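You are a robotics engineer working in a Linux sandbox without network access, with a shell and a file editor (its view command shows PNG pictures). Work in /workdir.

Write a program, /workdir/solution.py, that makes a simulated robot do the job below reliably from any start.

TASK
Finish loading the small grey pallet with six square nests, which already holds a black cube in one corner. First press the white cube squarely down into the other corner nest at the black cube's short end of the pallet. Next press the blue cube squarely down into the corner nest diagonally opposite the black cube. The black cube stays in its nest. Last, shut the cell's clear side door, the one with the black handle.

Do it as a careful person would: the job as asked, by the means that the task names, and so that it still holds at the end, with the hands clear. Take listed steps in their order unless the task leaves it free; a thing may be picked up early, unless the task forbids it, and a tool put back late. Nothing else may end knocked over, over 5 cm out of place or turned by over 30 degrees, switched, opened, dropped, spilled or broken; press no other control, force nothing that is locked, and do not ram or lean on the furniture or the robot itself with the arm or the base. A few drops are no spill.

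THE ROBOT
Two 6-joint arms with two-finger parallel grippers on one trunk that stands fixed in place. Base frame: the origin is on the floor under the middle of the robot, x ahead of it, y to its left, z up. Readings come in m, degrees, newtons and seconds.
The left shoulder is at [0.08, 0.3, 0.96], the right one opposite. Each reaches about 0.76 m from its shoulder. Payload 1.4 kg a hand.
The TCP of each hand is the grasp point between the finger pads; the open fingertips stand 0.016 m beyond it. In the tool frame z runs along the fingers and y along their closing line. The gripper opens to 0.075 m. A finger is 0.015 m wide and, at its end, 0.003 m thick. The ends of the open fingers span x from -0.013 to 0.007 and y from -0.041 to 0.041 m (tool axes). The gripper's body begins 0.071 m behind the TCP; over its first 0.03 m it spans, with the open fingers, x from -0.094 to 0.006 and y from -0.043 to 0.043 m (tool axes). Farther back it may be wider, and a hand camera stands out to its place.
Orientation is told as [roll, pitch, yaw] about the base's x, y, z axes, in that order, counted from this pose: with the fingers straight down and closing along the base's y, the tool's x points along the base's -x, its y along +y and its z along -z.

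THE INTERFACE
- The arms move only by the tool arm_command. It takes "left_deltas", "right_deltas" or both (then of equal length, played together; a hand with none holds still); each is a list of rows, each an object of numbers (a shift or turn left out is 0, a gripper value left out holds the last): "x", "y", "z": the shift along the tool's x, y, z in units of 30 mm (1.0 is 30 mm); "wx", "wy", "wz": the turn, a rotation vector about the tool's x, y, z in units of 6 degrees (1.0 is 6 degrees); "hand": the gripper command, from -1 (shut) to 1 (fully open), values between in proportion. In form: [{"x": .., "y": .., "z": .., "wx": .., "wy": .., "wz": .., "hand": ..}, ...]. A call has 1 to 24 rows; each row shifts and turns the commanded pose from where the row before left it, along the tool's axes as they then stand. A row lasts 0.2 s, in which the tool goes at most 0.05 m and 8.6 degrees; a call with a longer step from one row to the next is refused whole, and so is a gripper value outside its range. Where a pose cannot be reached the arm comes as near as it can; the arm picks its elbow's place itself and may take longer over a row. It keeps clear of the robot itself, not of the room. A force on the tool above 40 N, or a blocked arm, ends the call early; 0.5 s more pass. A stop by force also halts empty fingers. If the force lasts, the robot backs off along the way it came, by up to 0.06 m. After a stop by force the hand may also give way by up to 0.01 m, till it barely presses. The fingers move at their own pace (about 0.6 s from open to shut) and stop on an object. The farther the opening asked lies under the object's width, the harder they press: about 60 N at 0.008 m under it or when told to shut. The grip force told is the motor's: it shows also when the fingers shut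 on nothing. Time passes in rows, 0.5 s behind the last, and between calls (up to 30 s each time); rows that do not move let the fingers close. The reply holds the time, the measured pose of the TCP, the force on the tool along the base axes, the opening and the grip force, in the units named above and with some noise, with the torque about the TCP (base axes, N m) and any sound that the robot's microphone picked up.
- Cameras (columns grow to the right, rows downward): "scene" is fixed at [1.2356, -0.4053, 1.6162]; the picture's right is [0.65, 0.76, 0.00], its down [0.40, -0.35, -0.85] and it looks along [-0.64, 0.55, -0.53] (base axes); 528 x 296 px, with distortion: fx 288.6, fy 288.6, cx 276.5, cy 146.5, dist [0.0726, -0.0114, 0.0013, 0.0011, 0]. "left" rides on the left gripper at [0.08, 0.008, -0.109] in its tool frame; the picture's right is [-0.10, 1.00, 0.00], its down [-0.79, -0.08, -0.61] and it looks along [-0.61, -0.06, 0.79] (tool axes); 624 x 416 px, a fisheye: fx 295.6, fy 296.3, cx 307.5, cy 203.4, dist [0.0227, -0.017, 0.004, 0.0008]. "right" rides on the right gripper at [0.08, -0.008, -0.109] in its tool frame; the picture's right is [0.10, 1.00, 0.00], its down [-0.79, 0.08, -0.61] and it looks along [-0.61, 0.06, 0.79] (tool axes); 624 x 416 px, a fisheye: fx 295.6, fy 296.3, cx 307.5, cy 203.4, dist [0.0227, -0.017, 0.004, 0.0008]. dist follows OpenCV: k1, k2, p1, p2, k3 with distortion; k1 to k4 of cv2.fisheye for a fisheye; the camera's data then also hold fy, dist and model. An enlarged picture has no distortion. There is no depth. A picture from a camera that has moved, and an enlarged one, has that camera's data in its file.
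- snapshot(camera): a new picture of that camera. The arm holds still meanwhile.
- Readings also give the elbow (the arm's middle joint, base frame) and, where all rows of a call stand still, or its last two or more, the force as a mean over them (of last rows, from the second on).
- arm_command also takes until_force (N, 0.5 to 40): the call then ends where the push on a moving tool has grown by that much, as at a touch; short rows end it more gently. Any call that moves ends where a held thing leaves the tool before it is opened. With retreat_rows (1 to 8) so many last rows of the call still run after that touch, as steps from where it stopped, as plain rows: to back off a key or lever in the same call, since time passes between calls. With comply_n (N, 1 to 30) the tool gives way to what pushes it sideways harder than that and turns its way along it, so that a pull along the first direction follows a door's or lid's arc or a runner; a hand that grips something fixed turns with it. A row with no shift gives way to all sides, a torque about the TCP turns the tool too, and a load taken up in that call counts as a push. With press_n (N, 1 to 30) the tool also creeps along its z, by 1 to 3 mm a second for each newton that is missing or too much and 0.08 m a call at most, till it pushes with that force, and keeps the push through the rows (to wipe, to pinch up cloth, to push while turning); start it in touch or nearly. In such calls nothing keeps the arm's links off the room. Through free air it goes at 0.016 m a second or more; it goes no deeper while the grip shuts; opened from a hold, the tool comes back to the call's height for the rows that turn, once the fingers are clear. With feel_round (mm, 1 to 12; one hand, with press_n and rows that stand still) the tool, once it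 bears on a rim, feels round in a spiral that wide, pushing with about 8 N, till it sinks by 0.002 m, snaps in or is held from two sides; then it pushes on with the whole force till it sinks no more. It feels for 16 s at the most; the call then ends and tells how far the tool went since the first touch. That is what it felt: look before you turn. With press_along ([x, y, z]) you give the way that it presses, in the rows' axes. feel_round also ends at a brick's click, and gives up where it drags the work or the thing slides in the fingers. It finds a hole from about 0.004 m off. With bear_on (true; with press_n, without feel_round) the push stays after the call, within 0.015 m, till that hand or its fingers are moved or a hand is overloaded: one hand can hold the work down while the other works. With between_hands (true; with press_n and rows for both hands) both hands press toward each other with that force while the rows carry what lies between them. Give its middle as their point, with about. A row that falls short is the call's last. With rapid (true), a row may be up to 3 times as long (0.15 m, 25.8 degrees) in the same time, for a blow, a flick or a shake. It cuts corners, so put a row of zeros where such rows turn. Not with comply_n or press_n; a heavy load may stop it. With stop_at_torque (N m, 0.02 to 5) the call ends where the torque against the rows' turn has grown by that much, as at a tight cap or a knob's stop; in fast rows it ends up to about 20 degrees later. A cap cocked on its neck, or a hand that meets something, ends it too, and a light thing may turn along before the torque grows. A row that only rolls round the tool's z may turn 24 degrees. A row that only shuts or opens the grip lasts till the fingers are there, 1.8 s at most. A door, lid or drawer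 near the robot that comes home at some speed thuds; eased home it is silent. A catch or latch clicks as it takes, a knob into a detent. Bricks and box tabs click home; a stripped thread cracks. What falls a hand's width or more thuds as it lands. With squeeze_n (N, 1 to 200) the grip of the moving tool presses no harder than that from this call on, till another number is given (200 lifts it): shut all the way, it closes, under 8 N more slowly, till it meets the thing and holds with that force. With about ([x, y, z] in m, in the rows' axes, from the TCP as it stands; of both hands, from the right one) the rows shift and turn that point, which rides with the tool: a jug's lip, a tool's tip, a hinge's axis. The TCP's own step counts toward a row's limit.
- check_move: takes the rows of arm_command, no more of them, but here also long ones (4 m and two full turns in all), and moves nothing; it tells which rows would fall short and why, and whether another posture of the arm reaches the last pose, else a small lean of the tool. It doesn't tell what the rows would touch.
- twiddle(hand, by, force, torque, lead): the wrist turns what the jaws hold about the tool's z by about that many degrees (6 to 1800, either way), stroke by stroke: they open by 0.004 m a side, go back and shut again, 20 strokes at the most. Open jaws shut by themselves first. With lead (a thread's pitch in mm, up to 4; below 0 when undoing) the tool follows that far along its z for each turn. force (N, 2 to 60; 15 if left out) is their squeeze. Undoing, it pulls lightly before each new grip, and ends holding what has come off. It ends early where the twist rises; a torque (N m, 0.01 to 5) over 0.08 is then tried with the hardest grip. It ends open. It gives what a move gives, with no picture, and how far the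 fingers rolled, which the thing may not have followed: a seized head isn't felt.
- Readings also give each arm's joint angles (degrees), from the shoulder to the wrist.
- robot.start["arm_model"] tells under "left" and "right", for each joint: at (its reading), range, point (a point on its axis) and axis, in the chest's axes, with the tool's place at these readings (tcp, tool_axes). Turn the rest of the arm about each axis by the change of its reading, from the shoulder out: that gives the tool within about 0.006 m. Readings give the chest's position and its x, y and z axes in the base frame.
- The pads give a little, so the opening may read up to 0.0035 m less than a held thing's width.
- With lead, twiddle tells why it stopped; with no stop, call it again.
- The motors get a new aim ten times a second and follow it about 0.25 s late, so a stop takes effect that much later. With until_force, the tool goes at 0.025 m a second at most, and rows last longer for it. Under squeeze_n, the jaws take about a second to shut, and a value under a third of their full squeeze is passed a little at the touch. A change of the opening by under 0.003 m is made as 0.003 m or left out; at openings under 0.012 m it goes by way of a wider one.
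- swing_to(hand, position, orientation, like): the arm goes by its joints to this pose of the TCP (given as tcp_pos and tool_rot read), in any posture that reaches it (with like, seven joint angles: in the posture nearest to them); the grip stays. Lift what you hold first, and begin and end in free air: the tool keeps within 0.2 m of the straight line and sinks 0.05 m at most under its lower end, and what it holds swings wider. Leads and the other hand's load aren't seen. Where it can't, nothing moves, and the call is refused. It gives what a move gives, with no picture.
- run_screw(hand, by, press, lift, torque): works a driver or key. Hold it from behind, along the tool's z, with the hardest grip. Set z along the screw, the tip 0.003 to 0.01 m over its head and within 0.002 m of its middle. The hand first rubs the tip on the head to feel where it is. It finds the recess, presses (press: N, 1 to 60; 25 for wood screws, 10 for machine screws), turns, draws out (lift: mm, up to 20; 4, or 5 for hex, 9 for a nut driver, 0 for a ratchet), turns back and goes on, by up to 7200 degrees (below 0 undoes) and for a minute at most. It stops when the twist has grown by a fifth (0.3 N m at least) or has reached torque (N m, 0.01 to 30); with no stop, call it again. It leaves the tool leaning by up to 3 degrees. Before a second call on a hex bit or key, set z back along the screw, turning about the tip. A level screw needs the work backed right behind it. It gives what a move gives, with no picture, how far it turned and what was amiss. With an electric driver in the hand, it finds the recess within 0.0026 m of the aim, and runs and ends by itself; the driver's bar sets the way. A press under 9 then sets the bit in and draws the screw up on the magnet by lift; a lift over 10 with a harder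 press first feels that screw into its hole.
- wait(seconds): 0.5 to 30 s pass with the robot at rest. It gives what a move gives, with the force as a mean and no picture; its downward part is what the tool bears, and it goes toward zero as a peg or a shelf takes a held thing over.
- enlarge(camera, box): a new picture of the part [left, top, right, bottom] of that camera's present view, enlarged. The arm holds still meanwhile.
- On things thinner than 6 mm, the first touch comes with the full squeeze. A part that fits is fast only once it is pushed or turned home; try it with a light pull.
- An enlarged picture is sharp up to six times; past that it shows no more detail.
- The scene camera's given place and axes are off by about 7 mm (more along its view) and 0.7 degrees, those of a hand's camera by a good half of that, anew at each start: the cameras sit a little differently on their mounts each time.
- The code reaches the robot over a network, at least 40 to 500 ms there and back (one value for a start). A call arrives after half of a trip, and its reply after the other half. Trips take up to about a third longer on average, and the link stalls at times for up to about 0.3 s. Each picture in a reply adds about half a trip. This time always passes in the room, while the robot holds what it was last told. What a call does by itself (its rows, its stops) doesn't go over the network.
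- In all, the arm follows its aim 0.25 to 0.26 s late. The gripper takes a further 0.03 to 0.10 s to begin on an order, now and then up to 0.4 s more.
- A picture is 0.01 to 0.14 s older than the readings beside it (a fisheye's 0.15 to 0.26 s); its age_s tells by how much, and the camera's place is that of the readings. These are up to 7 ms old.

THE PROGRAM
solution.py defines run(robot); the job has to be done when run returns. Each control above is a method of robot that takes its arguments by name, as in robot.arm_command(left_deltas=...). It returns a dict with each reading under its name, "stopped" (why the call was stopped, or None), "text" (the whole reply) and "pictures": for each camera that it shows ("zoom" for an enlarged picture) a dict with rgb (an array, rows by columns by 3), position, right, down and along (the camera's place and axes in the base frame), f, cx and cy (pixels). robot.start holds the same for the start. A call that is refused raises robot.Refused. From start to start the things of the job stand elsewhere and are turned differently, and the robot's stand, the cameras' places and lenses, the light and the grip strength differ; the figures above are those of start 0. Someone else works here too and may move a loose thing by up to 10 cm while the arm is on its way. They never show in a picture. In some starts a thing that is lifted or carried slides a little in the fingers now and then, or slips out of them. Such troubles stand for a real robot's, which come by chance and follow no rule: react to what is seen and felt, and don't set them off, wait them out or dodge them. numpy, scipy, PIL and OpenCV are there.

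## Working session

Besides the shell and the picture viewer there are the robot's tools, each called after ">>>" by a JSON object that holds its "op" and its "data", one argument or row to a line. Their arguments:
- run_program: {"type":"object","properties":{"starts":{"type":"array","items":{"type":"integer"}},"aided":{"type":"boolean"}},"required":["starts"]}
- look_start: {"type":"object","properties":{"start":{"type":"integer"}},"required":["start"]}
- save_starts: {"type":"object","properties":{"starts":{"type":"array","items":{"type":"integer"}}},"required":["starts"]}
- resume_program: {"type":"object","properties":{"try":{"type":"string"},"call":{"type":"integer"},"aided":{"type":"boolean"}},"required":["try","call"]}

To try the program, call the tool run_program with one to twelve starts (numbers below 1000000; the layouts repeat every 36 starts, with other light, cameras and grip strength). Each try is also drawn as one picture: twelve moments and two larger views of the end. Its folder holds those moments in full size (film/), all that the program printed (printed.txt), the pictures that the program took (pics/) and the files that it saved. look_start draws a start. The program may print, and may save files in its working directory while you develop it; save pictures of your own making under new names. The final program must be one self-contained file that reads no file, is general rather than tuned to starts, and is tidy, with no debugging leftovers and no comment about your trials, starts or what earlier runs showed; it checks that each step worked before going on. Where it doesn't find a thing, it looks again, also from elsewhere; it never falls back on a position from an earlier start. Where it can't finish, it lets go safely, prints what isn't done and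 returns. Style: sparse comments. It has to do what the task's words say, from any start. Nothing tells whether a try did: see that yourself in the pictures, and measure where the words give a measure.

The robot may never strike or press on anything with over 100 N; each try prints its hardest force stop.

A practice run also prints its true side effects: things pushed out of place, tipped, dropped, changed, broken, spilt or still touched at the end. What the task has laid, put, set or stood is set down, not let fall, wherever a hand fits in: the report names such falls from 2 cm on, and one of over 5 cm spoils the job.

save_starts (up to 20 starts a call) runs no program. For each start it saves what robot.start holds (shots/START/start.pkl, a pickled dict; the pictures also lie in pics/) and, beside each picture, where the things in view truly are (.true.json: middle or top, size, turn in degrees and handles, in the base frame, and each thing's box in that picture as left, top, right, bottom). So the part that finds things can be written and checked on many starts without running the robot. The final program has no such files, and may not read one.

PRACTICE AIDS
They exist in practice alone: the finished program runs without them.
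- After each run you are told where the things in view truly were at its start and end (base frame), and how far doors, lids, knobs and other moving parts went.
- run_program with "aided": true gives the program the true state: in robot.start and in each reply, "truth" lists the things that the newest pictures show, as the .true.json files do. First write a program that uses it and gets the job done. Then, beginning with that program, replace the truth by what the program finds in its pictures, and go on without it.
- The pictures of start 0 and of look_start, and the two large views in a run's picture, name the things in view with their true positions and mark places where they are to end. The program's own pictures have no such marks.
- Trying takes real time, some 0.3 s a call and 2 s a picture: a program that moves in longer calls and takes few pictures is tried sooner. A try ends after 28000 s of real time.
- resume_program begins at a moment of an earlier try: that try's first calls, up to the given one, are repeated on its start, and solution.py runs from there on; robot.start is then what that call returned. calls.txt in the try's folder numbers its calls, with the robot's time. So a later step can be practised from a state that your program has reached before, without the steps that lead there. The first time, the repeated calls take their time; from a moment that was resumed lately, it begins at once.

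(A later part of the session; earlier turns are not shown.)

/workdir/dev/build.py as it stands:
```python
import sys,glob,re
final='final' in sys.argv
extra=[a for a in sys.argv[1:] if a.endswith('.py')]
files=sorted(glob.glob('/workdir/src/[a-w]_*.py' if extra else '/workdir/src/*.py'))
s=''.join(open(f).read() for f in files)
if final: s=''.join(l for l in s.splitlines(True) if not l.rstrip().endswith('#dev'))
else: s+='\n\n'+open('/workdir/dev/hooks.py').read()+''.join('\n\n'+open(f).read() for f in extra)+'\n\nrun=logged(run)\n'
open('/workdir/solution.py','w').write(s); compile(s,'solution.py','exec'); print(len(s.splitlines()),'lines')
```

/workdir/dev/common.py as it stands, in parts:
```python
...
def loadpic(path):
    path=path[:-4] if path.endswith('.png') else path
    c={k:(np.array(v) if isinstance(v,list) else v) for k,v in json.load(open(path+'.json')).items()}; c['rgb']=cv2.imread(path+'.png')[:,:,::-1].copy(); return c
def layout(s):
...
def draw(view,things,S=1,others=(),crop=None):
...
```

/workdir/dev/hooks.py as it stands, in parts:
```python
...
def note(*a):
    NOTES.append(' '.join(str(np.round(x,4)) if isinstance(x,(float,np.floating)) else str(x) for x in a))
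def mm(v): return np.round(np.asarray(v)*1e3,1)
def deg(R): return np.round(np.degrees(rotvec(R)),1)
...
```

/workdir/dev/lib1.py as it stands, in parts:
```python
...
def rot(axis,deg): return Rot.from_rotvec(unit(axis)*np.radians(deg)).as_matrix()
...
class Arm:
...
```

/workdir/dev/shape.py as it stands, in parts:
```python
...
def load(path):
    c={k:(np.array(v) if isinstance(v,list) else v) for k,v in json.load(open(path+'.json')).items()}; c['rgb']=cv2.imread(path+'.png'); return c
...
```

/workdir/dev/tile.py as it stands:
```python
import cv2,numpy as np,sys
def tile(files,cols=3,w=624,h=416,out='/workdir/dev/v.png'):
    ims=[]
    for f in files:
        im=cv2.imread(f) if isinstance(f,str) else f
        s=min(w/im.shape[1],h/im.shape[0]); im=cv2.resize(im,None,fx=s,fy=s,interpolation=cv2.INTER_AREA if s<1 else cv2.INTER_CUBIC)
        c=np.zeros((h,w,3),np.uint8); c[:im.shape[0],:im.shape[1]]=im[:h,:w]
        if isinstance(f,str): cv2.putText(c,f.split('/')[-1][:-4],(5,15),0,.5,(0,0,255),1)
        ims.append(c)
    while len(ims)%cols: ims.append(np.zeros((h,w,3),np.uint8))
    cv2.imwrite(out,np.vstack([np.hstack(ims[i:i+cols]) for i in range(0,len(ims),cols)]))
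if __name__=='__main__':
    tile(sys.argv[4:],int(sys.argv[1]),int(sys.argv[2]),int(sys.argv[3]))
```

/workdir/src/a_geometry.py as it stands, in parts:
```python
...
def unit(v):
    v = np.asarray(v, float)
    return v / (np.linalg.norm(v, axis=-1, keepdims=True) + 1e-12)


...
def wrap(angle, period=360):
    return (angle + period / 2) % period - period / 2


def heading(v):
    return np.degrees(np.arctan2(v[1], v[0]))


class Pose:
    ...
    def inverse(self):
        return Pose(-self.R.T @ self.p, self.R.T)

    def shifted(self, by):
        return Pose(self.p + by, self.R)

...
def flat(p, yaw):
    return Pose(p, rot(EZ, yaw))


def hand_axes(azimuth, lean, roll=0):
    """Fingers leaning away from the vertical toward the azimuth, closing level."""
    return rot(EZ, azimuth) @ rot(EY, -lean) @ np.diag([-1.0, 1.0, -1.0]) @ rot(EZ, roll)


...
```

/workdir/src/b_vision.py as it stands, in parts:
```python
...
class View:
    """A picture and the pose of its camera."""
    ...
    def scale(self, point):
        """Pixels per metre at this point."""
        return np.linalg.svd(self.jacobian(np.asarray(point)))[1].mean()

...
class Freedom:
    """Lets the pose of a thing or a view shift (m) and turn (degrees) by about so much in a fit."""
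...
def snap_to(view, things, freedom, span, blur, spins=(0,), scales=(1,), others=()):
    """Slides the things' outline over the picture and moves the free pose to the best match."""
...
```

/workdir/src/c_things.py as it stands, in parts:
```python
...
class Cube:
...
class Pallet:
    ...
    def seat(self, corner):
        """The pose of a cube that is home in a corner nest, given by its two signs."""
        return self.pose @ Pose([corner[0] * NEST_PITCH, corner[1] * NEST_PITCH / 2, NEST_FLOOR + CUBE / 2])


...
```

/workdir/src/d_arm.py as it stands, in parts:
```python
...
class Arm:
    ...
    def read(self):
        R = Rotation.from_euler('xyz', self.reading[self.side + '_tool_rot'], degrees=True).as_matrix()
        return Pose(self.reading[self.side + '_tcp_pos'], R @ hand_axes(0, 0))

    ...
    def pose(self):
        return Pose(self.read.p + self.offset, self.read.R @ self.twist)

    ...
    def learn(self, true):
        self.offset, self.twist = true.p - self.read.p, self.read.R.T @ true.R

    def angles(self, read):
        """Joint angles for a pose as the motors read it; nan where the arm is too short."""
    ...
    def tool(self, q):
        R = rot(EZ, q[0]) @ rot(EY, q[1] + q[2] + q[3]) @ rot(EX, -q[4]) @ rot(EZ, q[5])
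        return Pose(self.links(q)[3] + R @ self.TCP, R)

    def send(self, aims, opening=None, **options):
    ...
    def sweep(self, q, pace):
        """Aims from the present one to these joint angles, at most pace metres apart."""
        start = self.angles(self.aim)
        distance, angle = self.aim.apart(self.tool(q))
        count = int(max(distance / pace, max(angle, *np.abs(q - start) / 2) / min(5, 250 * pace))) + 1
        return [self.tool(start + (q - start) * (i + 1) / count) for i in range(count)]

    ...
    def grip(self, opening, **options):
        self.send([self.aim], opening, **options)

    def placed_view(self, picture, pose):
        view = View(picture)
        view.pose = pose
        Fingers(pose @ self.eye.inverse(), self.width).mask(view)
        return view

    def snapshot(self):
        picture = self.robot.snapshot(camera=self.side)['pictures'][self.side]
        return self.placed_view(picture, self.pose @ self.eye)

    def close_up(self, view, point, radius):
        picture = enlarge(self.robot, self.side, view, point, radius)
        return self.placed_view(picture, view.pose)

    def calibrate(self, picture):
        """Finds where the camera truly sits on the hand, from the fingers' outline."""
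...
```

```bash
cd /workdir; cat > dev/x0.py <<'E'
def true_things(robot):
    T=robot.start['truth']; pal=[t for t in T if t['name']=='cube pallet'][0]
    cubes=sorted([t for t in T if t['name']=='cube' and t['centre'][2]<.894],key=lambda t:-t['centre'][1])
    P=Pallet(flat(pal['centre'][:2]+[.88],pal['yaw'])); door=[t for t in T if 'door' in t['name']][0]
    return P,Cube('black',P.seat((-1,1))),Cube('white',flat(cubes[0]['centre'][:2]+[.8925],cubes[0]['yaw'])),Cube('blue',flat(cubes[-1]['centre'][:2]+[.8925],cubes[-1]['yaw'])),flat(door['pivot'],-45)
def show(A,tag):
    T=A.pose; z=T.R[:,2]
    note('%-8s'%tag,'tcp',mm(T.p),'az %.1f lean %.1f roll %.1f'%(heading(T.R[:,1])-90,np.degrees(np.arccos(-z[2])),np.degrees(np.arcsin(T.R[2,1]))),'F',A.force,'aim',mm(A.aim.p-A.read.p),'w',mm(A.width),A.reading[A.side+'_finger_force'])
def lock(A,P,K,others,span=.02,shift=.006,spin=3):
    v=A.snapshot(); F=Freedom(v,shift,spin,A.pose.p); sc=v.scale(P.pose.p); old=A.pose
    a=snap_to(v,[P,K],F,span*sc,max(1,round(.001*sc)),(-4,-2,0,2,4) if spin>1 else (0,),others=others); sh=fit(v,[P,K],[F],.003*sc,others)
    if sh[0]>.5: A.learn(v.pose@A.eye.inverse())
    note('   lock %.2f'%a,np.round(sh,2),'d',mm(A.pose.p-old.p),deg(A.pose.R@old.R.T),'off',mm(A.offset),'twist',deg(A.twist),'base',deg(A.pose.R@A.read.R.T))
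    return v
def settle(A,T,tol=(.0007,.0007,.0015),n=4,pace=.01):
    for i in range(n):
        A.go(T,pace); e=A.pose.p-T.p
        note('   settle',mm(e),deg(A.pose.R@T.R.T))
        if np.all(np.abs(e)<tol): break
def fitcube(v,C,others,shift,spin,span=.006):
    old=C.pose; F=Freedom(C,shift,spin); sc=v.scale(C.pose.p)
    a=snap_to(v,[C],F,span*sc,max(1,round(.0006*sc)),others=others); sh=fit(v,[C],[F],.0015*sc,others)
    note('   cube %.2f %.2f'%(a,sh[0]),mm(C.pose.p-old.p),deg(C.pose.R@old.R.T)); return sh[0]
def lookout(A,P,K,others):
    A.calibrate(A.robot.start['pictures'][A.side])
    A.go(Pose([A.pose.p[0],-.3,1.02],hand_axes(0,20)))
    d=P.pose.p-A.base; az=heading(d)
    A.go(Pose(A.base+rot(EZ,az)@[min(np.hypot(*d[:2])-.13,.48),0,.09],hand_axes(az+8,32))); show(A,'look')
    return lock(A,P,K,others,.035)
E
cat > dev/x1.py <<'E'
def run(robot):
    P,K,W,B,cell=true_things(robot); A=Arm(robot,'right'); oth=[W,B]
    v=lookout(A,P,K,oth); fitcube(v,W,[P,K],[.003,.003,0],[0,0,3])
    for C,corner,lean in ((W,(-1,-1),42),):
        az=35+wrap(C.pose.yaw-35,90); R=hand_axes(az,lean); ahead=rot(EZ,az)@EX
        G=Pose(C.pose.p+.013*EZ-.006*ahead,R)
        A.go(G.shifted(.045*EZ-.03*ahead),opening=.05); show(A,'pre'); v=lock(A,P,K,oth); fitcube(v,C,[P,K],[.003,.003,0],[0,0,3])
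        az=35+wrap(C.pose.yaw-35,90); R=hand_axes(az,lean); G=Pose(C.pose.p+.013*EZ-.006*ahead,R)
        settle(A,G.shifted(.012*EZ)); v=lock(A,P,K,oth,.008,.002,1); fitcube(v,C,[P,K],[.003,.003,0],[0,0,3])
        G=Pose(C.pose.p+.013*EZ-.006*ahead,R); settle(A,G); show(A,'grasp'); v=lock(A,P,K,oth,.008,.002,1); fitcube(v,C,[P,K],[.003,.003,0],[0,0,3])
        A.grip(0); show(A,'shut'); v=lock(A,P,K,oth,.008,.002,1); fitcube(v,C,[P,K],[.003,.003,.001],[2,2,3])
        held=A.pose.inverse()@C.pose; note('held',mm(held.p))
        A.go(A.pose.shifted(.02*EZ),.01); show(A,'lift'); C.pose=A.pose@held
        v=lock(A,P,K,oth,.008,.002,1); C.pose=A.pose@held; fitcube(v,C,[P,K],.001,2); held=A.pose.inverse()@C.pose; note('held',mm(held.p))
        S=P.seat(corner); S=flat(S.p,S.yaw+90*round((C.pose.yaw-az+45-S.yaw)/90))
        for h in (.016,.011,.011):
            settle(A,S.shifted(h*EZ)@held.inverse()); C.pose=A.pose@held; show(A,'over')
            v=lock(A,P,K,oth,.008,.002,1); z=A.close_up(v,C.pose.p,.04); C.pose=A.pose@held; fitcube(z,C,[P,K],.001,2); held=A.pose.inverse()@C.pose; note('held',mm(held.p),'err',mm(S.inverse()(C.pose.p)),deg(S.R.T@C.pose.R))
        for h in (.004,-.002,-.010,-.02,-.03):
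            A.go(S.shifted(h*EZ)@held.inverse(),.005); show(A,'down'); C.pose=A.pose@held
            v=lock(A,P,K,oth,.008,.002,1); C.pose=A.pose@held; fitcube(v,C,[P,K],.001,2); note('err',mm(S.inverse()(C.pose.p)),deg(S.R.T@C.pose.R),'held',mm(A.pose.inverse()(C.pose.p)))
        A.go(A.pose.shifted(.0*EZ),.005); A.send(A.sweep(A.angles(A.read),.005)); show(A,'relax')
        A.grip(.036); show(A,'open'); A.go(A.pose.shifted(.04*EZ-.02*ahead),.01); show(A,'up'); v=lock(A,P,K,oth,.008,.002,1); fitcube(v,C,[P,K],.001,2); note('err',mm(S.inverse()(C.pose.p)),deg(S.R.T@C.pose.R))
    print('\n'.join(NOTES)[-300:])
E
python3 dev/build.py dev/x0.py dev/x1.py
```

```text
688 lines
```

>>> {"op": "run_program", "data": {
  "starts": [20],
  "aided": true
}}

```text
start 20: the program ran to its end; ended at 41 s after 50 calls; force stops 0; side effects: none; picture: runs/009_start20/film.png
truly, at the start (base frame, m): cube middle [0.566, 0.006, 0.892], turned 34.0 degrees; pallet front left nest top [0.561, -0.081, 0.885], turned -45.0 degrees; cube middle [0.703, -0.253, 0.892], turned 105.0 degrees; pallet front right nest top [0.62, -0.141, 0.885], turned -45.0 degrees; clear guard door middle [0.797, 0.41, 1.258], turned to 12.0 degrees (shut 0.0, open 95.0); cube pallet middle [0.605, -0.096, 0.886], turned -45.0 degrees; cube middle [0.59, -0.052, 0.897], turned -45.0 degrees; pen drawer middle [0.698, -0.177, 0.64], slid to 0.0 (shut 0.0, open 0.4)
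truly, at the end (base frame, m): cube middle [0.564, -0.08, 0.892], turned 44.0 degrees; pallet front left nest top [0.582, -0.129, 0.885], turned -38.0 degrees; cube middle [0.703, -0.253, 0.892], turned 105.0 degrees; pallet front right nest top [0.648, -0.181, 0.885], turned -38.0 degrees; clear guard door middle [0.797, 0.41, 1.258], turned to 12.0 degrees (shut 0.0, open 95.0); cube middle [0.606, -0.096, 0.897], turned -38.0 degrees; cube pallet middle [0.628, -0.138, 0.886], turned -38.0 degrees; wavy front clamp lever middle [0.795, -0.031, 0.894], turned to -0.0 degrees (shut 0.0, open 90.0); wavy contour stand middle [0.794, 0.011, 1.019], turned -90.0 degrees; wavy rear clamp lever middle [0.795, 0.04, 0.894], turned to -0.0 degrees (shut 0.0, open 90.0); pen drawer middle [0.698, -0.177, 0.64], slid to 0.0 (shut 0.0, open 0.4); spiral front clamp lever middle [0.831, 0.075, 0.894], turned to -0.0 degrees (shut 0.0, open 90.0); spiral contour stand middle [0.829, 0.117, 1.029], turned -90.0 degrees; spiral rear clamp lever middle [0.831, 0.146, 0.894], turned to -0.0 degrees (shut 0.0, open 90.0); pen middle [0.949, -0.017, 0.894], turned 152.0 degrees
truly, parts that move: clear guard door turns from 0 (shut) to 95 (open) degrees: 12 at the start, 12 to 12 on the way, 12 at the end; pen drawer slides from 0 (shut) to 400 (open) mm: 0 at the start, 0 to 0 on the way, 0 at the end; wavy front clamp lever turns from 0 (shut) to 90 (open) degrees: -0 at the start, -0 to -0 on the way, -0 at the end; wavy rear clamp lever turns from 0 (shut) to 90 (open) degrees: -0 at the start, -0 to -0 on the way, -0 at the end; spiral front clamp lever turns from 0 (shut) to 90 (open) degrees: -0 at the start, -0 to -0 on the way, -0 at the end; spiral rear clamp lever turns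 from 0 (shut) to 90 (open) degrees: -0 at the start, -0 to -0 on the way, -0 at the end; cube drawer slides from 0 (shut) to 400 (open) mm: 0 at the start, 0 to 0 on the way, 0 at the end
[542.8 -93.9 951.8] az 45.1 lean 44.0 roll 0.2 F [6.7 2.9 0.2] aim [-1.9 -2.8  4.7] w 36.1 0.0
  [50] snapshot right
   lock 0.13 [0.12 0.2 ] d [0. 0. 0.] [0. 0. 0.] off [0. 0. 0.] twist [0. 0. 0.] base [0. 0. 0.]
   cube 0.13 0.08 [ 0. -0. -0.] [-0.1  0.  -0. ]
err [ 0.3  2.  -6.6] [ 0.5 -1.1  0.3]
```

```bash
cd /workdir; head -24 runs/009_start20/notes.txt | cut -c1-200; python3 dev/tile.py 3 624 416 $(ls runs/009_start20/pics/*right.png | sed -n 2,4p)
```

```text
look     tcp [ 485.5 -140.3 1049. ] az 28.2 lean 32.1 roll 0.1 F [-7.8 -3.1 -5.6] aim [-0.1  2.1 -2.7] w 75.0 0.1
  [3] snapshot right
   lock 0.26 [0.42 0.21] d [0. 0. 0.] [0. 0. 0.] off [0. 0. 0.] twist [0. 0. 0.] base [0. 0. 0.]
   cube 0.10 0.17 [-0.2 -0.2  0. ] [0.  0.  0.3]
pre      tcp [536.7 -15.6 951.5] az 34.1 lean 41.9 roll -0.1 F [ 0.3 -1.3  2.1] aim [-0.9  1.6 -7.8] w 50.0 0.1
  [5] snapshot right
   lock 0.20 [0.23 0.14] d [0. 0. 0.] [0. 0. 0.] off [0. 0. 0.] twist [0. 0. 0.] base [0. 0. 0.]
   cube 0.09 0.19 [-0.3  1.4  0. ] [ 0.  0. -0.]
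   settle [-0.8  0.9  4.4] [ 0.2 -0.2  0.1]
   settle [ 0.5 -0.5  0.6] [0.2 0.  0. ]
  [8] snapshot right
   lock 0.11 [0.16 0.07] d [0. 0. 0.] [0. 0. 0.] off [0. 0. 0.] twist [0. 0. 0.] base [0. 0. 0.]
   cube 0.05 0.20 [-0.8  1.7  0. ] [0.  0.  0.1]
   settle [ 1.2  0.8 10.8] [ 0.3 -0.8 -0.2]
   settle [ 1.6 -0.5 10.2] [ 0.3 -0.8 -0.3]
   settle [ 1.3 -0.1 10.1] [ 0.2 -0.7 -0.1]
   settle [ 1.3  0.2 10.6] [ 0.4 -0.7 -0.4]
grasp    tcp [561.    5.7 916.1] az 33.8 lean 42.8 roll -0.1 F [1.  2.1 6.1] aim [ -2.6   0.6 -21. ] w 50.0 0.0
  [13] snapshot right
   lock 0.15 [0.12 0.05] d [0. 0. 0.] [0. 0. 0.] off [0. 0. 0.] twist [0. 0. 0.] base [0. 0. 0.]
   cube 0.04 0.22 [-1.5  0.8  0. ] [0.  0.  0.2]
shut     tcp [562.4   4.4 916. ] az 33.8 lean 42.9 roll -0.4 F [2.  1.4 6.1] aim [ -4.    1.9 -20.9] w 24.2 51.6
  [15] snapshot right
   lock 0.15 [0.12 0.08] d [0. 0. 0.] [0. 0. 0.] off [0. 0. 0.] twist [0. 0. 0.] base [0. 0. 0.]
```

View /workdir/dev/v.png

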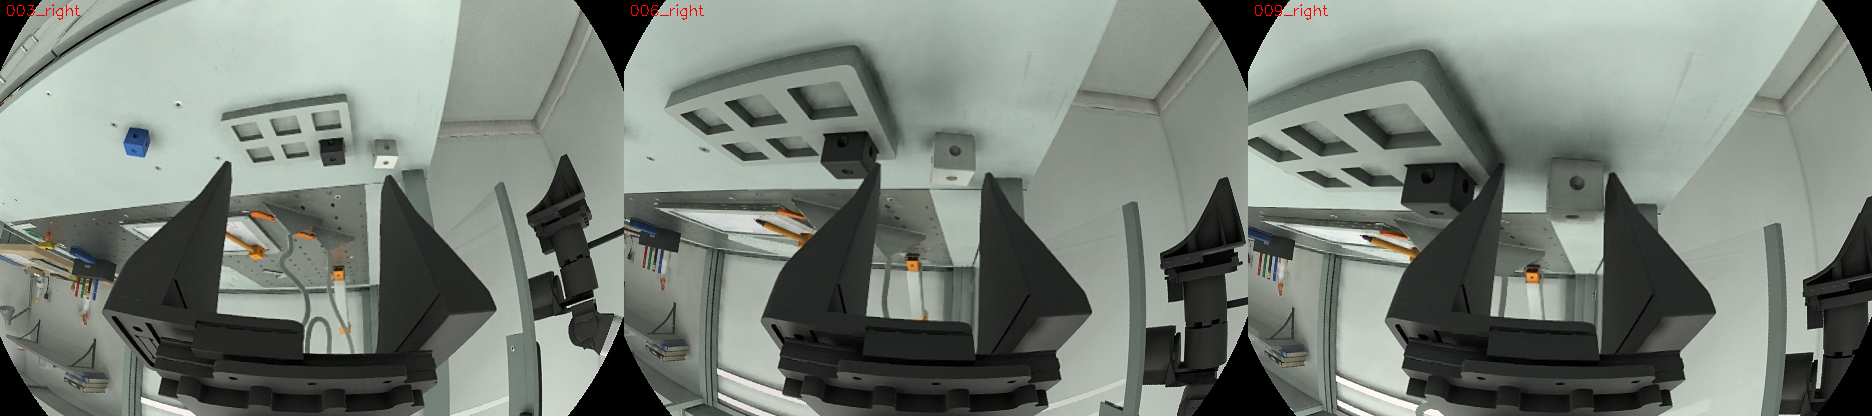

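```bash
cd /workdir; cat >> dev/common.py <<'E'
exec(open('/workdir/dev/hooks.py').read())
class Fake:
    Refused=Exception
    def __init__(s,start): s.start=pickle.load(open(f'/workdir/shots/{start%36}/start.pkl','rb'))
def armview(run,n,side='right',width=.075):
    """picture n of a run, with calibrated camera; returns view (as read), arm, read pose"""
    s=int(run.split('start')[1]); A=Arm(Fake(s),side); A.calibrate(loadpic(f'/workdir/runs/{run}/pics/000_{side}'))
    pic=loadpic(glob.glob(f'/workdir/runs/{run}/pics/{n:03d}_*.png')[0]); read=View(pic).pose@A.mount.inverse(); A.reading=dict(A.reading); A.reading[side+'_gripper_width']=width
    return A.placed_view(pic,read@A.eye),A,read
E
cat > dev/t7.py <<'E'
exec(open('/workdir/dev/common.py').read())
L=layout(20); P=Pallet(L['pal']); K=Cube('black',P.seat((-1,1))); ims=[]
v,A,read=armview('009_start20',3); print(mm(A.eye.p-A.mount.p)); ims.append(draw(v,[P,K])); sc=v.scale(P.pose.p); p0=v.pose; print(sc)
for span,blur,scales in ((.035,2,(1,)),(.035,3,(1,)),(.05,3,(.92,1,1.08)),(.05,2,(.92,.96,1,1.04,1.08))):
    v.pose=p0; F=Freedom(v,.008,4,read.p); t=time.time(); a=snap_to(v,[P,K],F,span*sc,blur,(-6,-3,0,3,6),scales); sh=fit(v,[P,K],[F],.003*sc); T=v.pose@A.eye.inverse()
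    print(span,blur,a,sh,mm(T.p-read.p),deg(T.R@read.R.T),time.time()-t)
ims.append(draw(v,[P,K])); tile(ims,2,624,416)
E
python3 dev/t7.py
```

```text
[-3.8  0.2  7.2]
923.4156447288144
0.035 2 0.26225950702531 [np.float64(0.2692307692307692), np.float64(0.20754716981132076)] [-0.1  2.7 -2.3] [0.2 4.5 0.1] 0.06473302841186523
0.035 3 0.30421120184127315 [np.float64(0.2692307692307692), np.float64(0.18867924528301888)] [ 0.5  2.4 -2.6] [0.2 4.5 0.2] 0.05091714859008789
0.05 3 0.6653065060631427 [np.float64(0.967948717948718), np.float64(0.9148936170212766)] [ -2.9 -12.5 -12.2] [-1.9  7.   0.1] 0.08990478515625
0.05 2 0.7368376061922665 [np.float64(0.967948717948718), np.float64(0.9148936170212766)] [ -2.9 -12.5 -12.2] [-1.9  7.   0.1] 0.2635042667388916
```

View /workdir/dev/v.png

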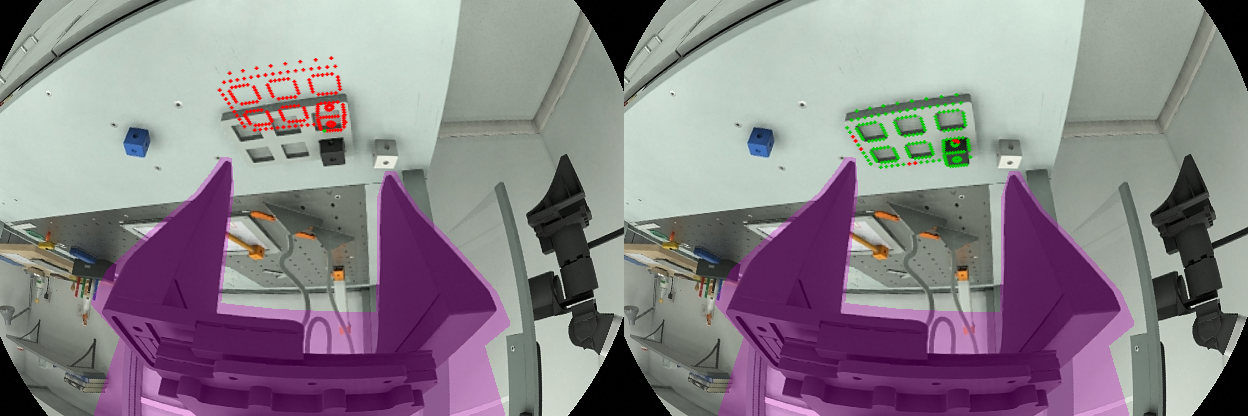

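```bash
cd /workdir; python3 - <<'E'
p='dev/x0.py'; s=open(p).read()
s=s.replace("a=snap_to(v,[P,K],F,span*sc,max(1,round(.001*sc)),(-4,-2,0,2,4) if spin>1 else (0,),others=others)","a=snap_to(v,[P,K],F,span*sc,max(2,round(.0012*sc)),(-6,-3,0,3,6) if spin>1 else (0,),(.9,.95,1,1.05,1.1) if spin>1 else (1,),others=others)")
s=s.replace("    return v\ndef settle","    assert sh[0]>.5\n    return v\ndef settle").replace("lock(A,P,K,others,.035)","lock(A,P,K,others,.08,.01,4)")
open(p,'w').write(s)
E
python3 dev/build.py dev/x0.py dev/x1.py
```

```text
689 lines
```

>>> {"op": "run_program", "data": {
  "starts": [20],
  "aided": true
}}

```text
start 20: the program ran to its end; ended at 20 s after 19 calls; force stops 0; side effects: cube white is still touched; picture: runs/010_start20/film.png
truly, at the start (base frame, m): cube middle [0.566, 0.006, 0.892], turned 34.0 degrees; pallet front left nest top [0.561, -0.081, 0.885], turned -45.0 degrees; cube middle [0.703, -0.253, 0.892], turned 105.0 degrees; pallet front right nest top [0.62, -0.141, 0.885], turned -45.0 degrees; clear guard door middle [0.797, 0.41, 1.258], turned to 12.0 degrees (shut 0.0, open 95.0); cube pallet middle [0.605, -0.096, 0.886], turned -45.0 degrees; cube middle [0.59, -0.052, 0.897], turned -45.0 degrees; pen drawer middle [0.698, -0.177, 0.64], slid to 0.0 (shut 0.0, open 0.4)
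truly, at the end (base frame, m): cube middle [0.559, -0.075, 0.914], turned 45.0 degrees; pallet front left nest top [0.562, -0.083, 0.885], turned -45.0 degrees; cube middle [0.703, -0.253, 0.892], turned 105.0 degrees; pallet front right nest top [0.622, -0.143, 0.885], turned -45.0 degrees; clear guard door middle [0.797, 0.41, 1.258], turned to 12.0 degrees (shut 0.0, open 95.0); cube middle [0.591, -0.055, 0.901], turned -45.0 degrees; cube pallet middle [0.607, -0.098, 0.886], turned -45.0 degrees; wavy contour stand middle [0.794, 0.011, 1.019], turned -90.0 degrees; wavy front clamp lever middle [0.795, -0.031, 0.894], turned to -0.0 degrees (shut 0.0, open 90.0); wavy rear clamp lever middle [0.795, 0.04, 0.894], turned to -0.0 degrees (shut 0.0, open 90.0); spiral front clamp lever middle [0.831, 0.075, 0.894], turned to -0.0 degrees (shut 0.0, open 90.0); spiral contour stand middle [0.829, 0.117, 1.029], turned -90.0 degrees; pen drawer middle [0.698, -0.177, 0.64], slid to 0.0 (shut 0.0, open 0.4); spiral rear clamp lever middle [0.831, 0.146, 0.894], turned to -0.0 degrees (shut 0.0, open 90.0); pen middle [0.949, -0.017, 0.894], turned 152.0 degrees
truly, parts that move: clear guard door turns from 0 (shut) to 95 (open) degrees: 12 at the start, 12 to 12 on the way, 12 at the end; pen drawer slides from 0 (shut) to 400 (open) mm: 0 at the start, 0 to 0 on the way, 0 at the end; wavy front clamp lever turns from 0 (shut) to 90 (open) degrees: -0 at the start, -0 to -0 on the way, -0 at the end; wavy rear clamp lever turns from 0 (shut) to 90 (open) degrees: -0 at the start, -0 to -0 on the way, -0 at the end; spiral front clamp lever turns from 0 (shut) to 90 (open) degrees: -0 at the start, -0 to -0 on the way, -0 at the end; spiral rear clamp lever turns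 from 0 (shut) to 90 (open) degrees: -0 at the start, -0 to -0 on the way, -0 at the end
Traceback (most recent call last):
  File "solution.py", line 624, in inner
    try: run(Proxy(robot))
         ~~~^^^^^^^^^^^^^^
  File "solution.py", line 680, in run
    v=lock(A,P,K,oth,.008,.002,1); z=A.close_up(v,C.pose.p,.04); C.pose=A.pose@held; fitcube(z,C,[P,K],.001,2); held=A.pose.inverse()@C.pose; note('held',mm(held.p),'err',mm(S.inverse()(C.pose.p)),deg(S.R.T@C.pose.R))
  File "solution.py", line 644, in lock
    assert sh[0]>.5
           ^^^^^^^^
AssertionError
```

```bash
cd /workdir; grep -v -E "snapshot|enlarge" runs/010_start20/notes.txt | sed -E 's/ +/ /g; s/\[ /[/g' | cut -c1-170
```

```text
look tcp [485.2 -140.5 1048.4] az 28.4 lean 31.8 roll 0.2 F [-4.9 -1.9 -3.7] aim [0.2 2.3 -2.1] w 75.0 0.1
 lock 0.75 [0.92 0.91] d [-3.2 -12. -12.2] [-1.8 6.8 0.3] off [-3.2 -12. -12.2] twist [-1.6 6.9 0.7] base [-1.8 6.8 0.3]
 cube 0.78 0.93 [-0.4 0.1 0. ] [0. 0. 0.1]
pre tcp [536.1 -13.8 951.5] az 34.0 lean 42.1 roll -0.1 F [-2.7 -3.1 0.9] aim [-0.1 0.8 -6.6] w 50.0 0.1
 lock 0.68 [0.96 0.81] d [4.1 -4.3 -7.9] [-0.8 -0.3 0. ] off [0.9 -16.2 -20.1] twist [-1. 7. 0.] base [-3.3 6.3 0.5]
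 cube 0.85 0.91 [-0.1 -0.1 0. ] [0. 0. -0.3]
 settle [-1.3 -0.4 -1.5] [-0.2 0.2 0.2]
 settle [-0.3 -1.2 -1.6] [-0.3 0.1 -0. ]
 settle [-0.5 0.4 -0.7] [0.1 0.1 0. ]
 lock 0.80 [0.92 0.68] d [-0.3 0.7 -1.4] [-0.2 -0.2 -0.2] off [0.6 -15.5 -21.4] twist [-0.7 7. 0. ] base [-3.4 6.1 0.5]
 cube 0.59 0.69 [-0.3 0.1 0. ] [0. 0. 1.]
 settle [0.7 0.1 3.5] [0.3 -0.2 -0. ]
 settle [-0.4 -0.6 -1.2] [-0.2 0.1 -0.2]
grasp tcp [559.8 2.1 904.3] az 33.7 lean 41.8 roll -0.1 F [0.7 0.3 0.9] aim [-0.2 1. -6.5] w 50.0 0.1
 lock 0.78 [0.92 0.55] d [-0.7 1.7 0.1] [0. 0.1 0.1] off [-0.1 -13.8 -21.3] twist [-0.8 7.1 0. ] base [-3.4 6.2 0.5]
 cube 0.65 0.78 [-0.1 -0.3 0. ] [0. 0. -0.2]
shut tcp [558.8 4.8 904.3] az 33.9 lean 41.7 roll -0.2 F [-0.1 -0.1 1.7] aim [0.1 0. -6.4] w 24.1 51.9
 lock 0.81 [0.93 0.55] d [0.4 -1. 0.1] [0. -0. 0.] off [0.3 -14.9 -21.2] twist [-0.9 7. -0. ] base [-3.4 6.2 0.6]
 cube 0.54 0.64 [-0.8 1.8 -0.2] [-0.3 0.5 -0.5]
held [3.3 0.4 13.2]
lift tcp [558.4 2.8 918.8] az 34.0 lean 41.2 roll -0.1 F [-4.8 -2.1 -3.9] aim [1.9 1.6 14.6] w 24.1 51.8
 lock 0.80 [0.94 0.7 ] d [-0.2 0.4 -1.6] [0.1 0.1 0. ] off [0.2 -14.5 -22.8] twist [-0.9 7. 0.1] base [-3.3 6.2 0.6]
 cube 0.54 0.72 [0.2 0.2 -0.1] [-0.1 0.4 -0.1]
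held [3.2 0.4 13.4]
 settle [-0.6 0.7 -0.3] [0.3 0.3 0.2]
 settle [-0.4 0.4 -0.8] [0.1 0.2 0.2]
over tcp [555.5 -85.8 924.7] az 45.1 lean 42.7 roll -0.0 F [-2.5 0.1 -1.6] aim [0.9 0.4 7.7] w 24.1 52.2
 lock 0.47 [0.25 0. ] d [0. 0. 0.] [0. 0. 0.] off [0.2 -14.5 -22.8] twist [-0.9 7. 0.1] base [-4.4 5.5 0.6]
Traceback (most recent call last):
 File "solution.py", line 624, in inner
 try: run(Proxy(robot))
 ~~~^^^^^^^^^^^^^^
 File "solution.py", line 680, in run
 v=lock(A,P,K,oth,.008,.002,1); z=A.close_up(v,C.pose.p,.04); C.pose=A.pose@held; fitcube(z,C,[P,K],.001,2); held=A.pose.inverse()@C.pose; note('held',mm(held.p),'err',mm
 File "solution.py", line 644, in lock
 assert sh[0]>.5
 ^^^^^^^^
AssertionError
```

```bash
cd /workdir; python3 - <<'E'
p='dev/x1.py'; s=open(p).read()
s=s.replace("        for h in (.016,.011,.011):","        A.go(A.pose.shifted(.01*EZ-.07*unit([1,1,0])))\n        for h in (.022,.012,.011):")
s=s.replace("    print('\\n'.join(NOTES)[-300:])\n","")
open(p,'w').write(s)
E
python3 dev/build.py dev/x0.py dev/x1.py
cat > dev/n.sh <<'E'
grep -v -E "\] (snapshot|enlarge)" /workdir/runs/$1/notes.txt | sed -E 's/ +/ /g; s/\[ /[/g' | cut -c1-${W:-170}
E
chmod +x dev/n.sh
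```

```text
689 lines
```

>>> {"op": "run_program", "data": {
  "starts": [20],
  "aided": true
}}

```text
start 20: the program ran to its end; ended at 41 s after 48 calls; force stops 0; side effects: none; picture: runs/011_start20/film.png
truly, at the start (base frame, m): cube middle [0.566, 0.006, 0.892], turned 34.0 degrees; pallet front left nest top [0.561, -0.081, 0.885], turned -45.0 degrees; cube middle [0.703, -0.253, 0.892], turned 105.0 degrees; pallet front right nest top [0.62, -0.141, 0.885], turned -45.0 degrees; clear guard door middle [0.797, 0.41, 1.258], turned to 12.0 degrees (shut 0.0, open 95.0); cube pallet middle [0.605, -0.096, 0.886], turned -45.0 degrees; cube middle [0.59, -0.052, 0.897], turned -45.0 degrees; pen drawer middle [0.698, -0.177, 0.64], slid to 0.0 (shut 0.0, open 0.4)
truly, at the end (base frame, m): cube middle [0.579, -0.074, 0.904], turned 45.0 degrees; pallet front left nest top [0.567, -0.078, 0.885], turned -46.0 degrees; cube middle [0.703, -0.253, 0.892], turned 105.0 degrees; pallet front right nest top [0.625, -0.139, 0.885], turned -46.0 degrees; clear guard door middle [0.797, 0.41, 1.258], turned to 12.0 degrees (shut 0.0, open 95.0); cube middle [0.598, -0.049, 0.897], turned -46.0 degrees; cube pallet middle [0.612, -0.094, 0.886], turned -46.0 degrees; wavy contour stand middle [0.794, 0.011, 1.019], turned -90.0 degrees; wavy front clamp lever middle [0.795, -0.031, 0.894], turned to -0.0 degrees (shut 0.0, open 90.0); wavy rear clamp lever middle [0.795, 0.04, 0.894], turned to -0.0 degrees (shut 0.0, open 90.0); spiral front clamp lever middle [0.831, 0.075, 0.894], turned to -0.0 degrees (shut 0.0, open 90.0); spiral contour stand middle [0.829, 0.117, 1.029], turned -90.0 degrees; pen drawer middle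 [0.698, -0.177, 0.64], slid to 0.0 (shut 0.0, open 0.4); spiral rear clamp lever middle [0.831, 0.146, 0.894], turned to -0.0 degrees (shut 0.0, open 90.0); pen middle [0.949, -0.017, 0.894], turned 152.0 degrees
truly, parts that move: clear guard door turns from 0 (shut) to 95 (open) degrees: 12 at the start, 12 to 12 on the way, 12 at the end; pen drawer slides from 0 (shut) to 400 (open) mm: 0 at the start, 0 to 0 on the way, 0 at the end; wavy front clamp lever turns from 0 (shut) to 90 (open) degrees: -0 at the start, -0 to -0 on the way, -0 at the end; wavy rear clamp lever turns from 0 (shut) to 90 (open) degrees: -0 at the start, -0 to -0 on the way, -0 at the end; spiral front clamp lever turns from 0 (shut) to 90 (open) degrees: -0 at the start, -0 to -0 on the way, -0 at the end; spiral rear clamp lever turns from 0 (shut) to 90 (open) degrees: -0 at the start, -0 to -0 on the way, -0 at the end; cube drawer slides from 0 (shut) to 400 (open) mm: 0 at the start, 0 to 0 on the way, 0 at the end
```

```bash
cd /workdir; dev/n.sh 011_start20 | sed -n '/^over/,$p' | sed -E 's/ off .*//'
```

```text
over tcp [555.5 -86.4 931.3] az 44.3 lean 43.8 roll -0.1 F [-6. -2.6 -0.7] aim [2. 0.1 -2.5] w 24.1 52.0
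 lock 0.54 [0.97 0. ] d [0.1 5.1 0.8] [2.5 1.5 -0.2]
 cube 0.61 0.83 [-0.2 0.1 0.6] [0.8 -0.9 -0.3]
held [3.5 0.5 13.5] err [3.4 4.3 22.6] [2.7 -2. -0.7]
 settle [0.9 -0.1 1.1] [-0.1 -0.2 -0.3]
 settle [0.9 -1.2 -0.1] [-0.1 -0.1 -0.1]
 settle [-0.2 0.2 -0.5] [0.1 0.1 0.2]
over tcp [556. -85.9 921.3] az 45.0 lean 42.6 roll 0.1 F [2.7 0.7 1.4] aim [-1.3 1.5 -2.2] w 24.1 52.3
 lock 0.85 [0.89 0. ] d [0.7 -1.6 0.6] [0.1 -0.1 0.1]
 cube 0.51 0.83 [-0. 0. 0.1] [0.4 -0.5 -0.1]
held [3.4 0.6 13.4] err [-0.6 -1.2 12.3] [0.1 -0.9 0.3]
 settle [1.1 -1.4 -0.4] [-0. -0.3 -0.1]
 settle [0.9 -1.4 0.4] [-0.1 0. -0.2]
 settle [0.5 0. 1. ] [0.1 -0. 0.1]
over tcp [556.9 -86.1 921.7] az 44.9 lean 41.9 roll 0.1 F [0.2 -0.2 0.3] aim [-1.8 2.2 -1.6] w 24.1 52.7
 lock 0.86 [0.91 0. ] d [0.1 -1.3 -0. ] [-0.1 0. 0.1]
 cube 0.47 0.83 [0.1 0. -0. ] [0.1 -0.1 -0.1]
held [3.4 0.5 13.5] err [-0.3 -1.3 11.9] [0. -0.1 0.1]
down tcp [557.6 -86.4 915.6] az 44.6 lean 41.8 roll -0.2 F [-2.3 -2.4 1.9] aim [-2.1 1.3 -9.3] w 24.1 52.6
 lock 0.83 [0.89 0. ] d [0.1 -0.3 1.5] [0.3 -0.1 0.2]
 cube 0.54 0.67 [0.2 0. 0. ] [-0. -0.3 0.2]
err [0.9 -1.7 7.4] [-0.3 -0.5 0.2] held [3.2 0.4 13.6]
down tcp [560.7 -85.1 917.2] az 44.8 lean 43.1 roll -0.5 F [-0.9 -1.6 2.1] aim [-5.8 0.1 -17.6] w 24.1 52.2
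 lock 0.82 [0.89 0. ] d [-0.9 -0.6 -0.5] [-0.3 -0. 0.2]
 cube 0.55 0.67 [0.2 -0. 0. ] [0. -0.3 0.2]
err [3.2 -2.5 7.1] [-1. -1.4 0.3] held [3.2 0.4 13.6]
down tcp [563. -83.7 916.8] az 44.8 lean 44.1 roll -1.0 F [1.8 -0.5 5.4] aim [-9.1 -0.8 -25.5] w 24.1 52.4
 lock 0.87 [0.89 0. ] d [-0.1 -0. -0. ] [-0.1 -0.1 0. ]
 cube 0.51 0.75 [0.2 0. 0. ] [0.1 -0. 0.2]
err [7. -3.4 7.3] [-1.1 -2.4 0.2] held [3.2 0.4 13.6]
down tcp [566.4 -82.3 916.7] az 45.0 lean 45.4 roll -1.5 F [0.4 0.2 8.4] aim [-13.4 -2.6 -35.9] w 24.1 52.0
 lock 0.88 [0.88 0. ] d [-0.9 -0.2 0. ] [-0.1 -0.1 -0. ]
 cube 0.51 0.68 [0.2 -0. -0.1] [0.2 -0. 0.2]
err [10. -4.4 7.3] [-1.5 -3.7 0.3] held [3.3 0.4 13.6]
down tcp [569. -81.6 916.2] az 44.9 lean 46.7 roll -2.2 F [-3.1 -1.2 9.8] aim [-17. -4.2 -46.2] w 24.1 51.7
 lock 0.81 [0.93 0. ] d [-3.4 -0.7 0.5] [0.1 -0.1 0.8]
 cube 0.56 0.72 [0.2 -0. -0.1] [0.2 0. 0.2]
err [10.4 -4.3 7.4] [-2. -5.2 1.1] held [3.4 0.4 13.6]
relax tcp [566.2 -82.6 920.9] az 45.7 lean 47.2 roll -2.4 F [-2.8 -1.8 0.3] aim [-0.6 0.8 -3.8] w 24.1 52.0
open tcp [566. -82.9 920.5] az 45.8 lean 47.1 roll -2.4 F [-3.2 -1.8 -0.7] aim [-0.4 1.1 -3.4] w 36.1 0.0
up tcp [550.5 -91.6 963.8] az 45.7 lean 47.3 roll -2.5 F [3.1 1.9 -1.1] aim [-1. -1.9 6.1] w 36.1 0.2
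 lock 0.79 [0.99 0.23] d [-0.7 0.7 -4.9] [0.3 0.5 0.5]
 cube 0.74 0.70 [1. -0.6 0.3] [-0.2 2. 0.4]
err [10.7 -5.4 7.7] [-0.6 -3.7 1.4]
```

```bash
cd /workdir; cat > dev/t8.py <<'E'
exec(open('/workdir/dev/common.py').read())
log=pickle.load(open('runs/011_start20/log.pkl','rb')); A=Arm(Fake(0),'right'); np.set_printoptions(precision=2)
prev=None
for i,(s,a,q,r,o) in enumerate(log):
    T=A.tool(q); J=np.stack([(A.tool(q+.01*e).p-T.p)/np.radians(.01) for e in np.eye(6)],1)
    print(i,'q',q.round(1),'dq',(q-prev).round(2) if prev is not None else '','lead',(a-q).round(2),'F',r['right_wrist_force'],('tau',(J.T@r['right_wrist_force']).round(2),'Jz',J[2].round(3)) if 19<i<25 else '')
    prev=q
E
python3 dev/t8.py | sed -E 's/ +/ /g; s/\[ /[/g; s/array//g'; python3 - <<'E'
import pickle
log=pickle.load(open('/workdir/runs/011_start20/log.pkl','rb')); print(log[-3][3]['text'][:900]); print(log[-3][3].keys())
E
```

```text
0 q [-0. 5.9 88.2 65.5 0.1 0.1] dq lead [-0.15 -0.34 -0.3 0.02 0.35 0.15] F [-1.6, 1.3, -1.0] 
1 q [19.4 23.2 63.7 61.6 5.1 -7.5] dq [19.49 17.32 -24.52 -3.93 5.03 -7.51] lead [0.27 0.45 -0.21 0.01 0.04 -0.4 ] F [-9.0, -3.5, -6.1] 
2 q [32. 32.5 77.5 21. -0.2 -2. ] dq [12.59 9.31 13.78 -40.61 -5.29 5.44] lead [0.3 0.72 0.25 -0.27 -0.42 0.19] F [0.9, -0.8, 2.2] 
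3 q [32.6 40.3 70.9 19.4 -0.5 -0.9] dq [0.54 7.77 -6.54 -1.59 -0.31 1.15] lead [0.3 0.49 -0.06 0.07 -0.26 0.42] F [5.1, 3.5, 2.4] 
4 q [32.8 40.2 70.9 19.8 -0.6 -0.5] dq [0.22 -0.05 -0.03 0.39 -0.1 0.34] lead [0.1 -0.77 0.45 0.11 0.52 0.18] F [2.7, 1.5, -0.4] 
5 q [32.5 40.1 71.1 19.6 -0.5 -0.6] dq [-0.27 -0.09 0.2 -0.22 0.13 -0.11] lead [-0.09 -0.68 0.24 -0.03 0.39 -0.27] F [4.1, 3.3, -0.1] 
6 q [32.8 40.2 71.4 19.7 -0.3 -0.6] dq [0.23 0.08 0.27 0.15 0.17 0.02] lead [0.06 -0.82 0.07 -0.18 0.22 -0.24] F [0.9, 1.1, 0.0] 
7 q [32.5 40.3 72.9 17.7 -0.1 -0.7] dq [-0.24 0.11 1.51 -2.02 0.21 -0.09] lead [-0.08 0.76 0.22 -0.25 0.29 -0.23] F [1.3, 0.4, 2.0] 
8 q [32.7 40.4 72.9 17.6 -0.1 -0.6] dq [0.22 0.05 0.05 -0.1 -0.07 0.14] lead [-0.01 0.76 0.22 -0.24 0.39 0.09] F [0.9, 0.0, 1.5] 
9 q [32.5 40.4 73. 17.5 0.1 -0.7] dq [-0.25 -0.02 0.08 -0.06 0.21 -0.1 ] lead [-0.03 0.81 0.14 -0.22 0.16 -0.26] F [1.4, 0.7, 2.6] 
10 q [32.5 40.3 73.6 16.9 -0. -0.8] dq [0.03 -0.04 0.62 -0.58 -0.09 -0.18] lead [-0.06 0.85 -0.47 0.36 0.26 -0.08] F [-4.1, -2.1, -0.1] 
11 q [32.5 40.1 70.2 21.3 -0. -0.9] dq [-0.02 -0.27 -3.41 4.38 -0.02 -0.09] lead [-0.03 -1.01 -0.27 -0.21 0.28 0.01] F [-2.4, -1.1, -3.2] 
12 q [30.7 24.1 93. 14.9 1.2 -2.2] dq [-1.81 -15.98 22.77 -6.38 1.21 -1.29] lead [-0.3 -0.92 0.29 -0.52 0.53 -0.21] F [-1.5, -0.2, -1.9] 
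13 q [20.6 28.8 86.3 16.2 17.2 -15.5] dq [-10.06 4.7 -6.68 1.27 15.99 -13.28] lead [-0.22 0.88 -0.84 0.37 0.59 -0.32] F [-4.6, -0.7, -0.2] 
14 q [20.6 28.9 86.2 16.2 17.2 -15.5] dq [0. 0.13 -0.15 0.02 -0. 0. ] lead [-0.24 0.85 -0.91 0.52 0.69 -0.38] F [-6.0, -2.6, -0.7] 
15 q [20.9 29.7 86.1 16.8 14.9 -18.2] dq [0.33 0.78 -0.04 0.59 -2.21 -2.72] lead [0.04 0.75 0.38 0.12 -0.04 -0.33] F [-0.7, -0.7, 1.6] 
16 q [20.8 29.8 86.2 16.8 15.2 -18.5] dq [-0.17 0.07 0.08 0.02 0.26 -0.23] lead [-0.07 0.68 0.29 0.05 0.5 -0.14] F [-1.1, -0.6, 0.7] 
17 q [20.8 29.7 86.4 16.7 15.6 -18.4] dq [0.07 -0.04 0.17 -0.11 0.36 0.05] lead [0.12 0.16 0.13 -0.04 0.18 0.27] F [2.7, 0.7, 1.4] 
18 q [21.1 30.2 85.6 17.5 14.7 -18.4] dq [0.23 0.5 -0.76 0.75 -0.84 0.03] lead [0.24 0.77 -0.94 0.6 -0.19 0.3 ] F [-7.3, -2.9, -1.5] 
19 q [21.1 30.4 85. 18.2 14.7 -18.3] dq [0.02 0.12 -0.57 0.76 -0.07 0.04] lead [0.28 0.68 -0.49 0.03 0.13 0.26] F [-4.7, -3.2, -0.9] 
20 q [21.2 30.3 85.1 18.1 14.9 -18.3] dq [0.07 -0.04 0.02 -0.1 0.28 0.03] lead [0.21 -0.04 0.44 -0.38 0.19 0.23] F [0.2, -0.2, 0.3] ('tau', ([-0.14, -0.16, -0.15, -0.07, -0.04, -0.01]), 'Jz', ([0. , -0.52, -0.39, -0.14, 0.02, -0. ]))
21 q [21.4 30.8 85.8 16.9 14.4 -18.2] dq [0.22 0.45 0.72 -1.24 -0.57 0.16] lead [0.17 0.71 0.59 -0.49 0.07 0.16] F [-2.3, -2.4, 1.9] ('tau', ([-0.68, -0.93, 0.01, 0.31, -0.13, -0.01]), 'Jz', ([0. , -0.53, -0.39, -0.14, 0.02, -0. ]))
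22 q [21.5 30.8 86.4 15.1 14.2 -18. ] dq [0.08 0.01 0.64 -1.81 -0.14 0.11] lead [0.26 1.17 1. 0.03 -0.12 0.15] F [-0.9, -1.6, 2.1] ('tau', ([-0.6 , -1.08, -0.47, -0.04, -0.12, -0.03]), 'Jz', ([0. , -0.53, -0.39, -0.15, 0.02, -0. ]))
23 q [21.5 30.9 86.9 13.3 14.3 -17.8] dq [0.04 0.14 0.49 -1.82 0.06 0.25] lead [0.23 1.65 1.4 0.35 0.1 0.19] F [1.8, -0.5, 5.4] ('tau', ([-0.66, -2.91, -2.51, -1.1 , -0.12, -0.09]), 'Jz', ([0. , -0.53, -0.4 , -0.15, 0.02, -0. ]))
24 q [21.4 31. 87.7 11. 14.6 -17.8] dq [-0.09 0.08 0.79 -2.24 0.31 -0.05] lead [0.22 2.25 1.91 0.82 0.04 0.33] F [0.4, 0.2, 8.4] ('tau', ([0.01, -4.51, -3.47, -1.4 , 0.15, -0.04]), 'Jz', ([0. , -0.54, -0.4 , -0.16, 0.02, -0. ]))
25 q [21.4 31. 88.7 8.5 14.6 -17.8] dq [-0.05 0.04 1.05 -2.56 0.01 0.04] lead [0.28 3.15 1.77 1.9 -0.21 0.31] F [-3.1, -1.2, 9.8] 
26 q [21.4 31.1 88.6 8.6 14.6 -17.9] dq [0.03 0.05 -0.17 0.13 0.05 -0.04] lead [0.25 3.1 1.94 1.76 -0.26 0.36] F [-1.9, -0.6, 8.7] 
27 q [21.3 30.7 88.5 8.6 14.6 -17.9] dq [-0.06 -0.39 -0.03 0.03 -0.1 -0.07] lead [0.06 0.39 0.03 -0.03 0.1 0.07] F [-2.8, -1.8, 0.3] 
28 q [21.3 30.7 88.5 8.8 14.7 -18. ] dq [-0.04 0.03 -0.04 0.14 0.1 -0.08] lead [0.11 0.36 0.06 -0.17 -0. 0.15] F [-3.2, -1.8, -0.7] 
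29 q [21. 24.7 87.7 15.5 14.8 -18.2] dq [-0.3 -6.06 -0.84 6.69 0.17 -0.21] lead [-0.27 -0.95 0.44 -0.14 0.47 -0.37] F [3.1, 1.9, -1.1] 
time_s: 38.0
left_tcp_pos: [0.3967, 0.3034, 0.8849]
left_tool_rot: [0.4, 0.0, 0.1]
left_wrist_force: [0.1, -0.1, -0.6]
left_wrist_torque: [0.04, 0.01, -0.01]
left_gripper_width: 0.075
left_finger_force: 0.0
left_joint angles: [-0.3, 26.7, 0.0, 93.3, 60.0, 90.4, -0.2]
left_elbow: [0.1989, 0.301, 1.1961]
right_tcp_pos: [0.5714, -0.0695, 0.9404]
right_tool_rot: [-9.2, -53.0, 51.0]
right_wrist_force: [-2.8, -1.8, 0.3]
right_wrist_torque: [-0.03, -0.04, -0.02]
right_gripper_width: 0.0241
right_finger_force: 52.0
right_joint angles: [21.3, 30.7, 0.0, 88.5, 8.7, 75.4, -18.0]
right_elbow: [0.2039, -0.244, 1.187]
right joints allow a turn about the tool's z of: [140.0, -100.0]
chest position: [0.0002, -0.0001, 0.9603]
chest axes: [[1.0, 0.0, 0.0], [0.0, 1.0, 0.0], [0.0, 0.0, 1.0]]
dict_keys(['stopped', 'text', 'time_s', 'left_tcp_pos', 'left_tool_rot', 'left_wrist_force', 'left_wrist_torque', 'left_gripper_width', 'left_finger_force', 'left_joint angles', 'left_elbow', 'right_tcp_pos', 'right_tool_rot', 'right_wrist_force', 'right_wrist_torque', 'right_gripper_width', 'right_finger_force', 'right_joint angles', 'right_elbow', "right joints allow a turn about the tool's z of", 'chest position', 'chest axes'])
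```

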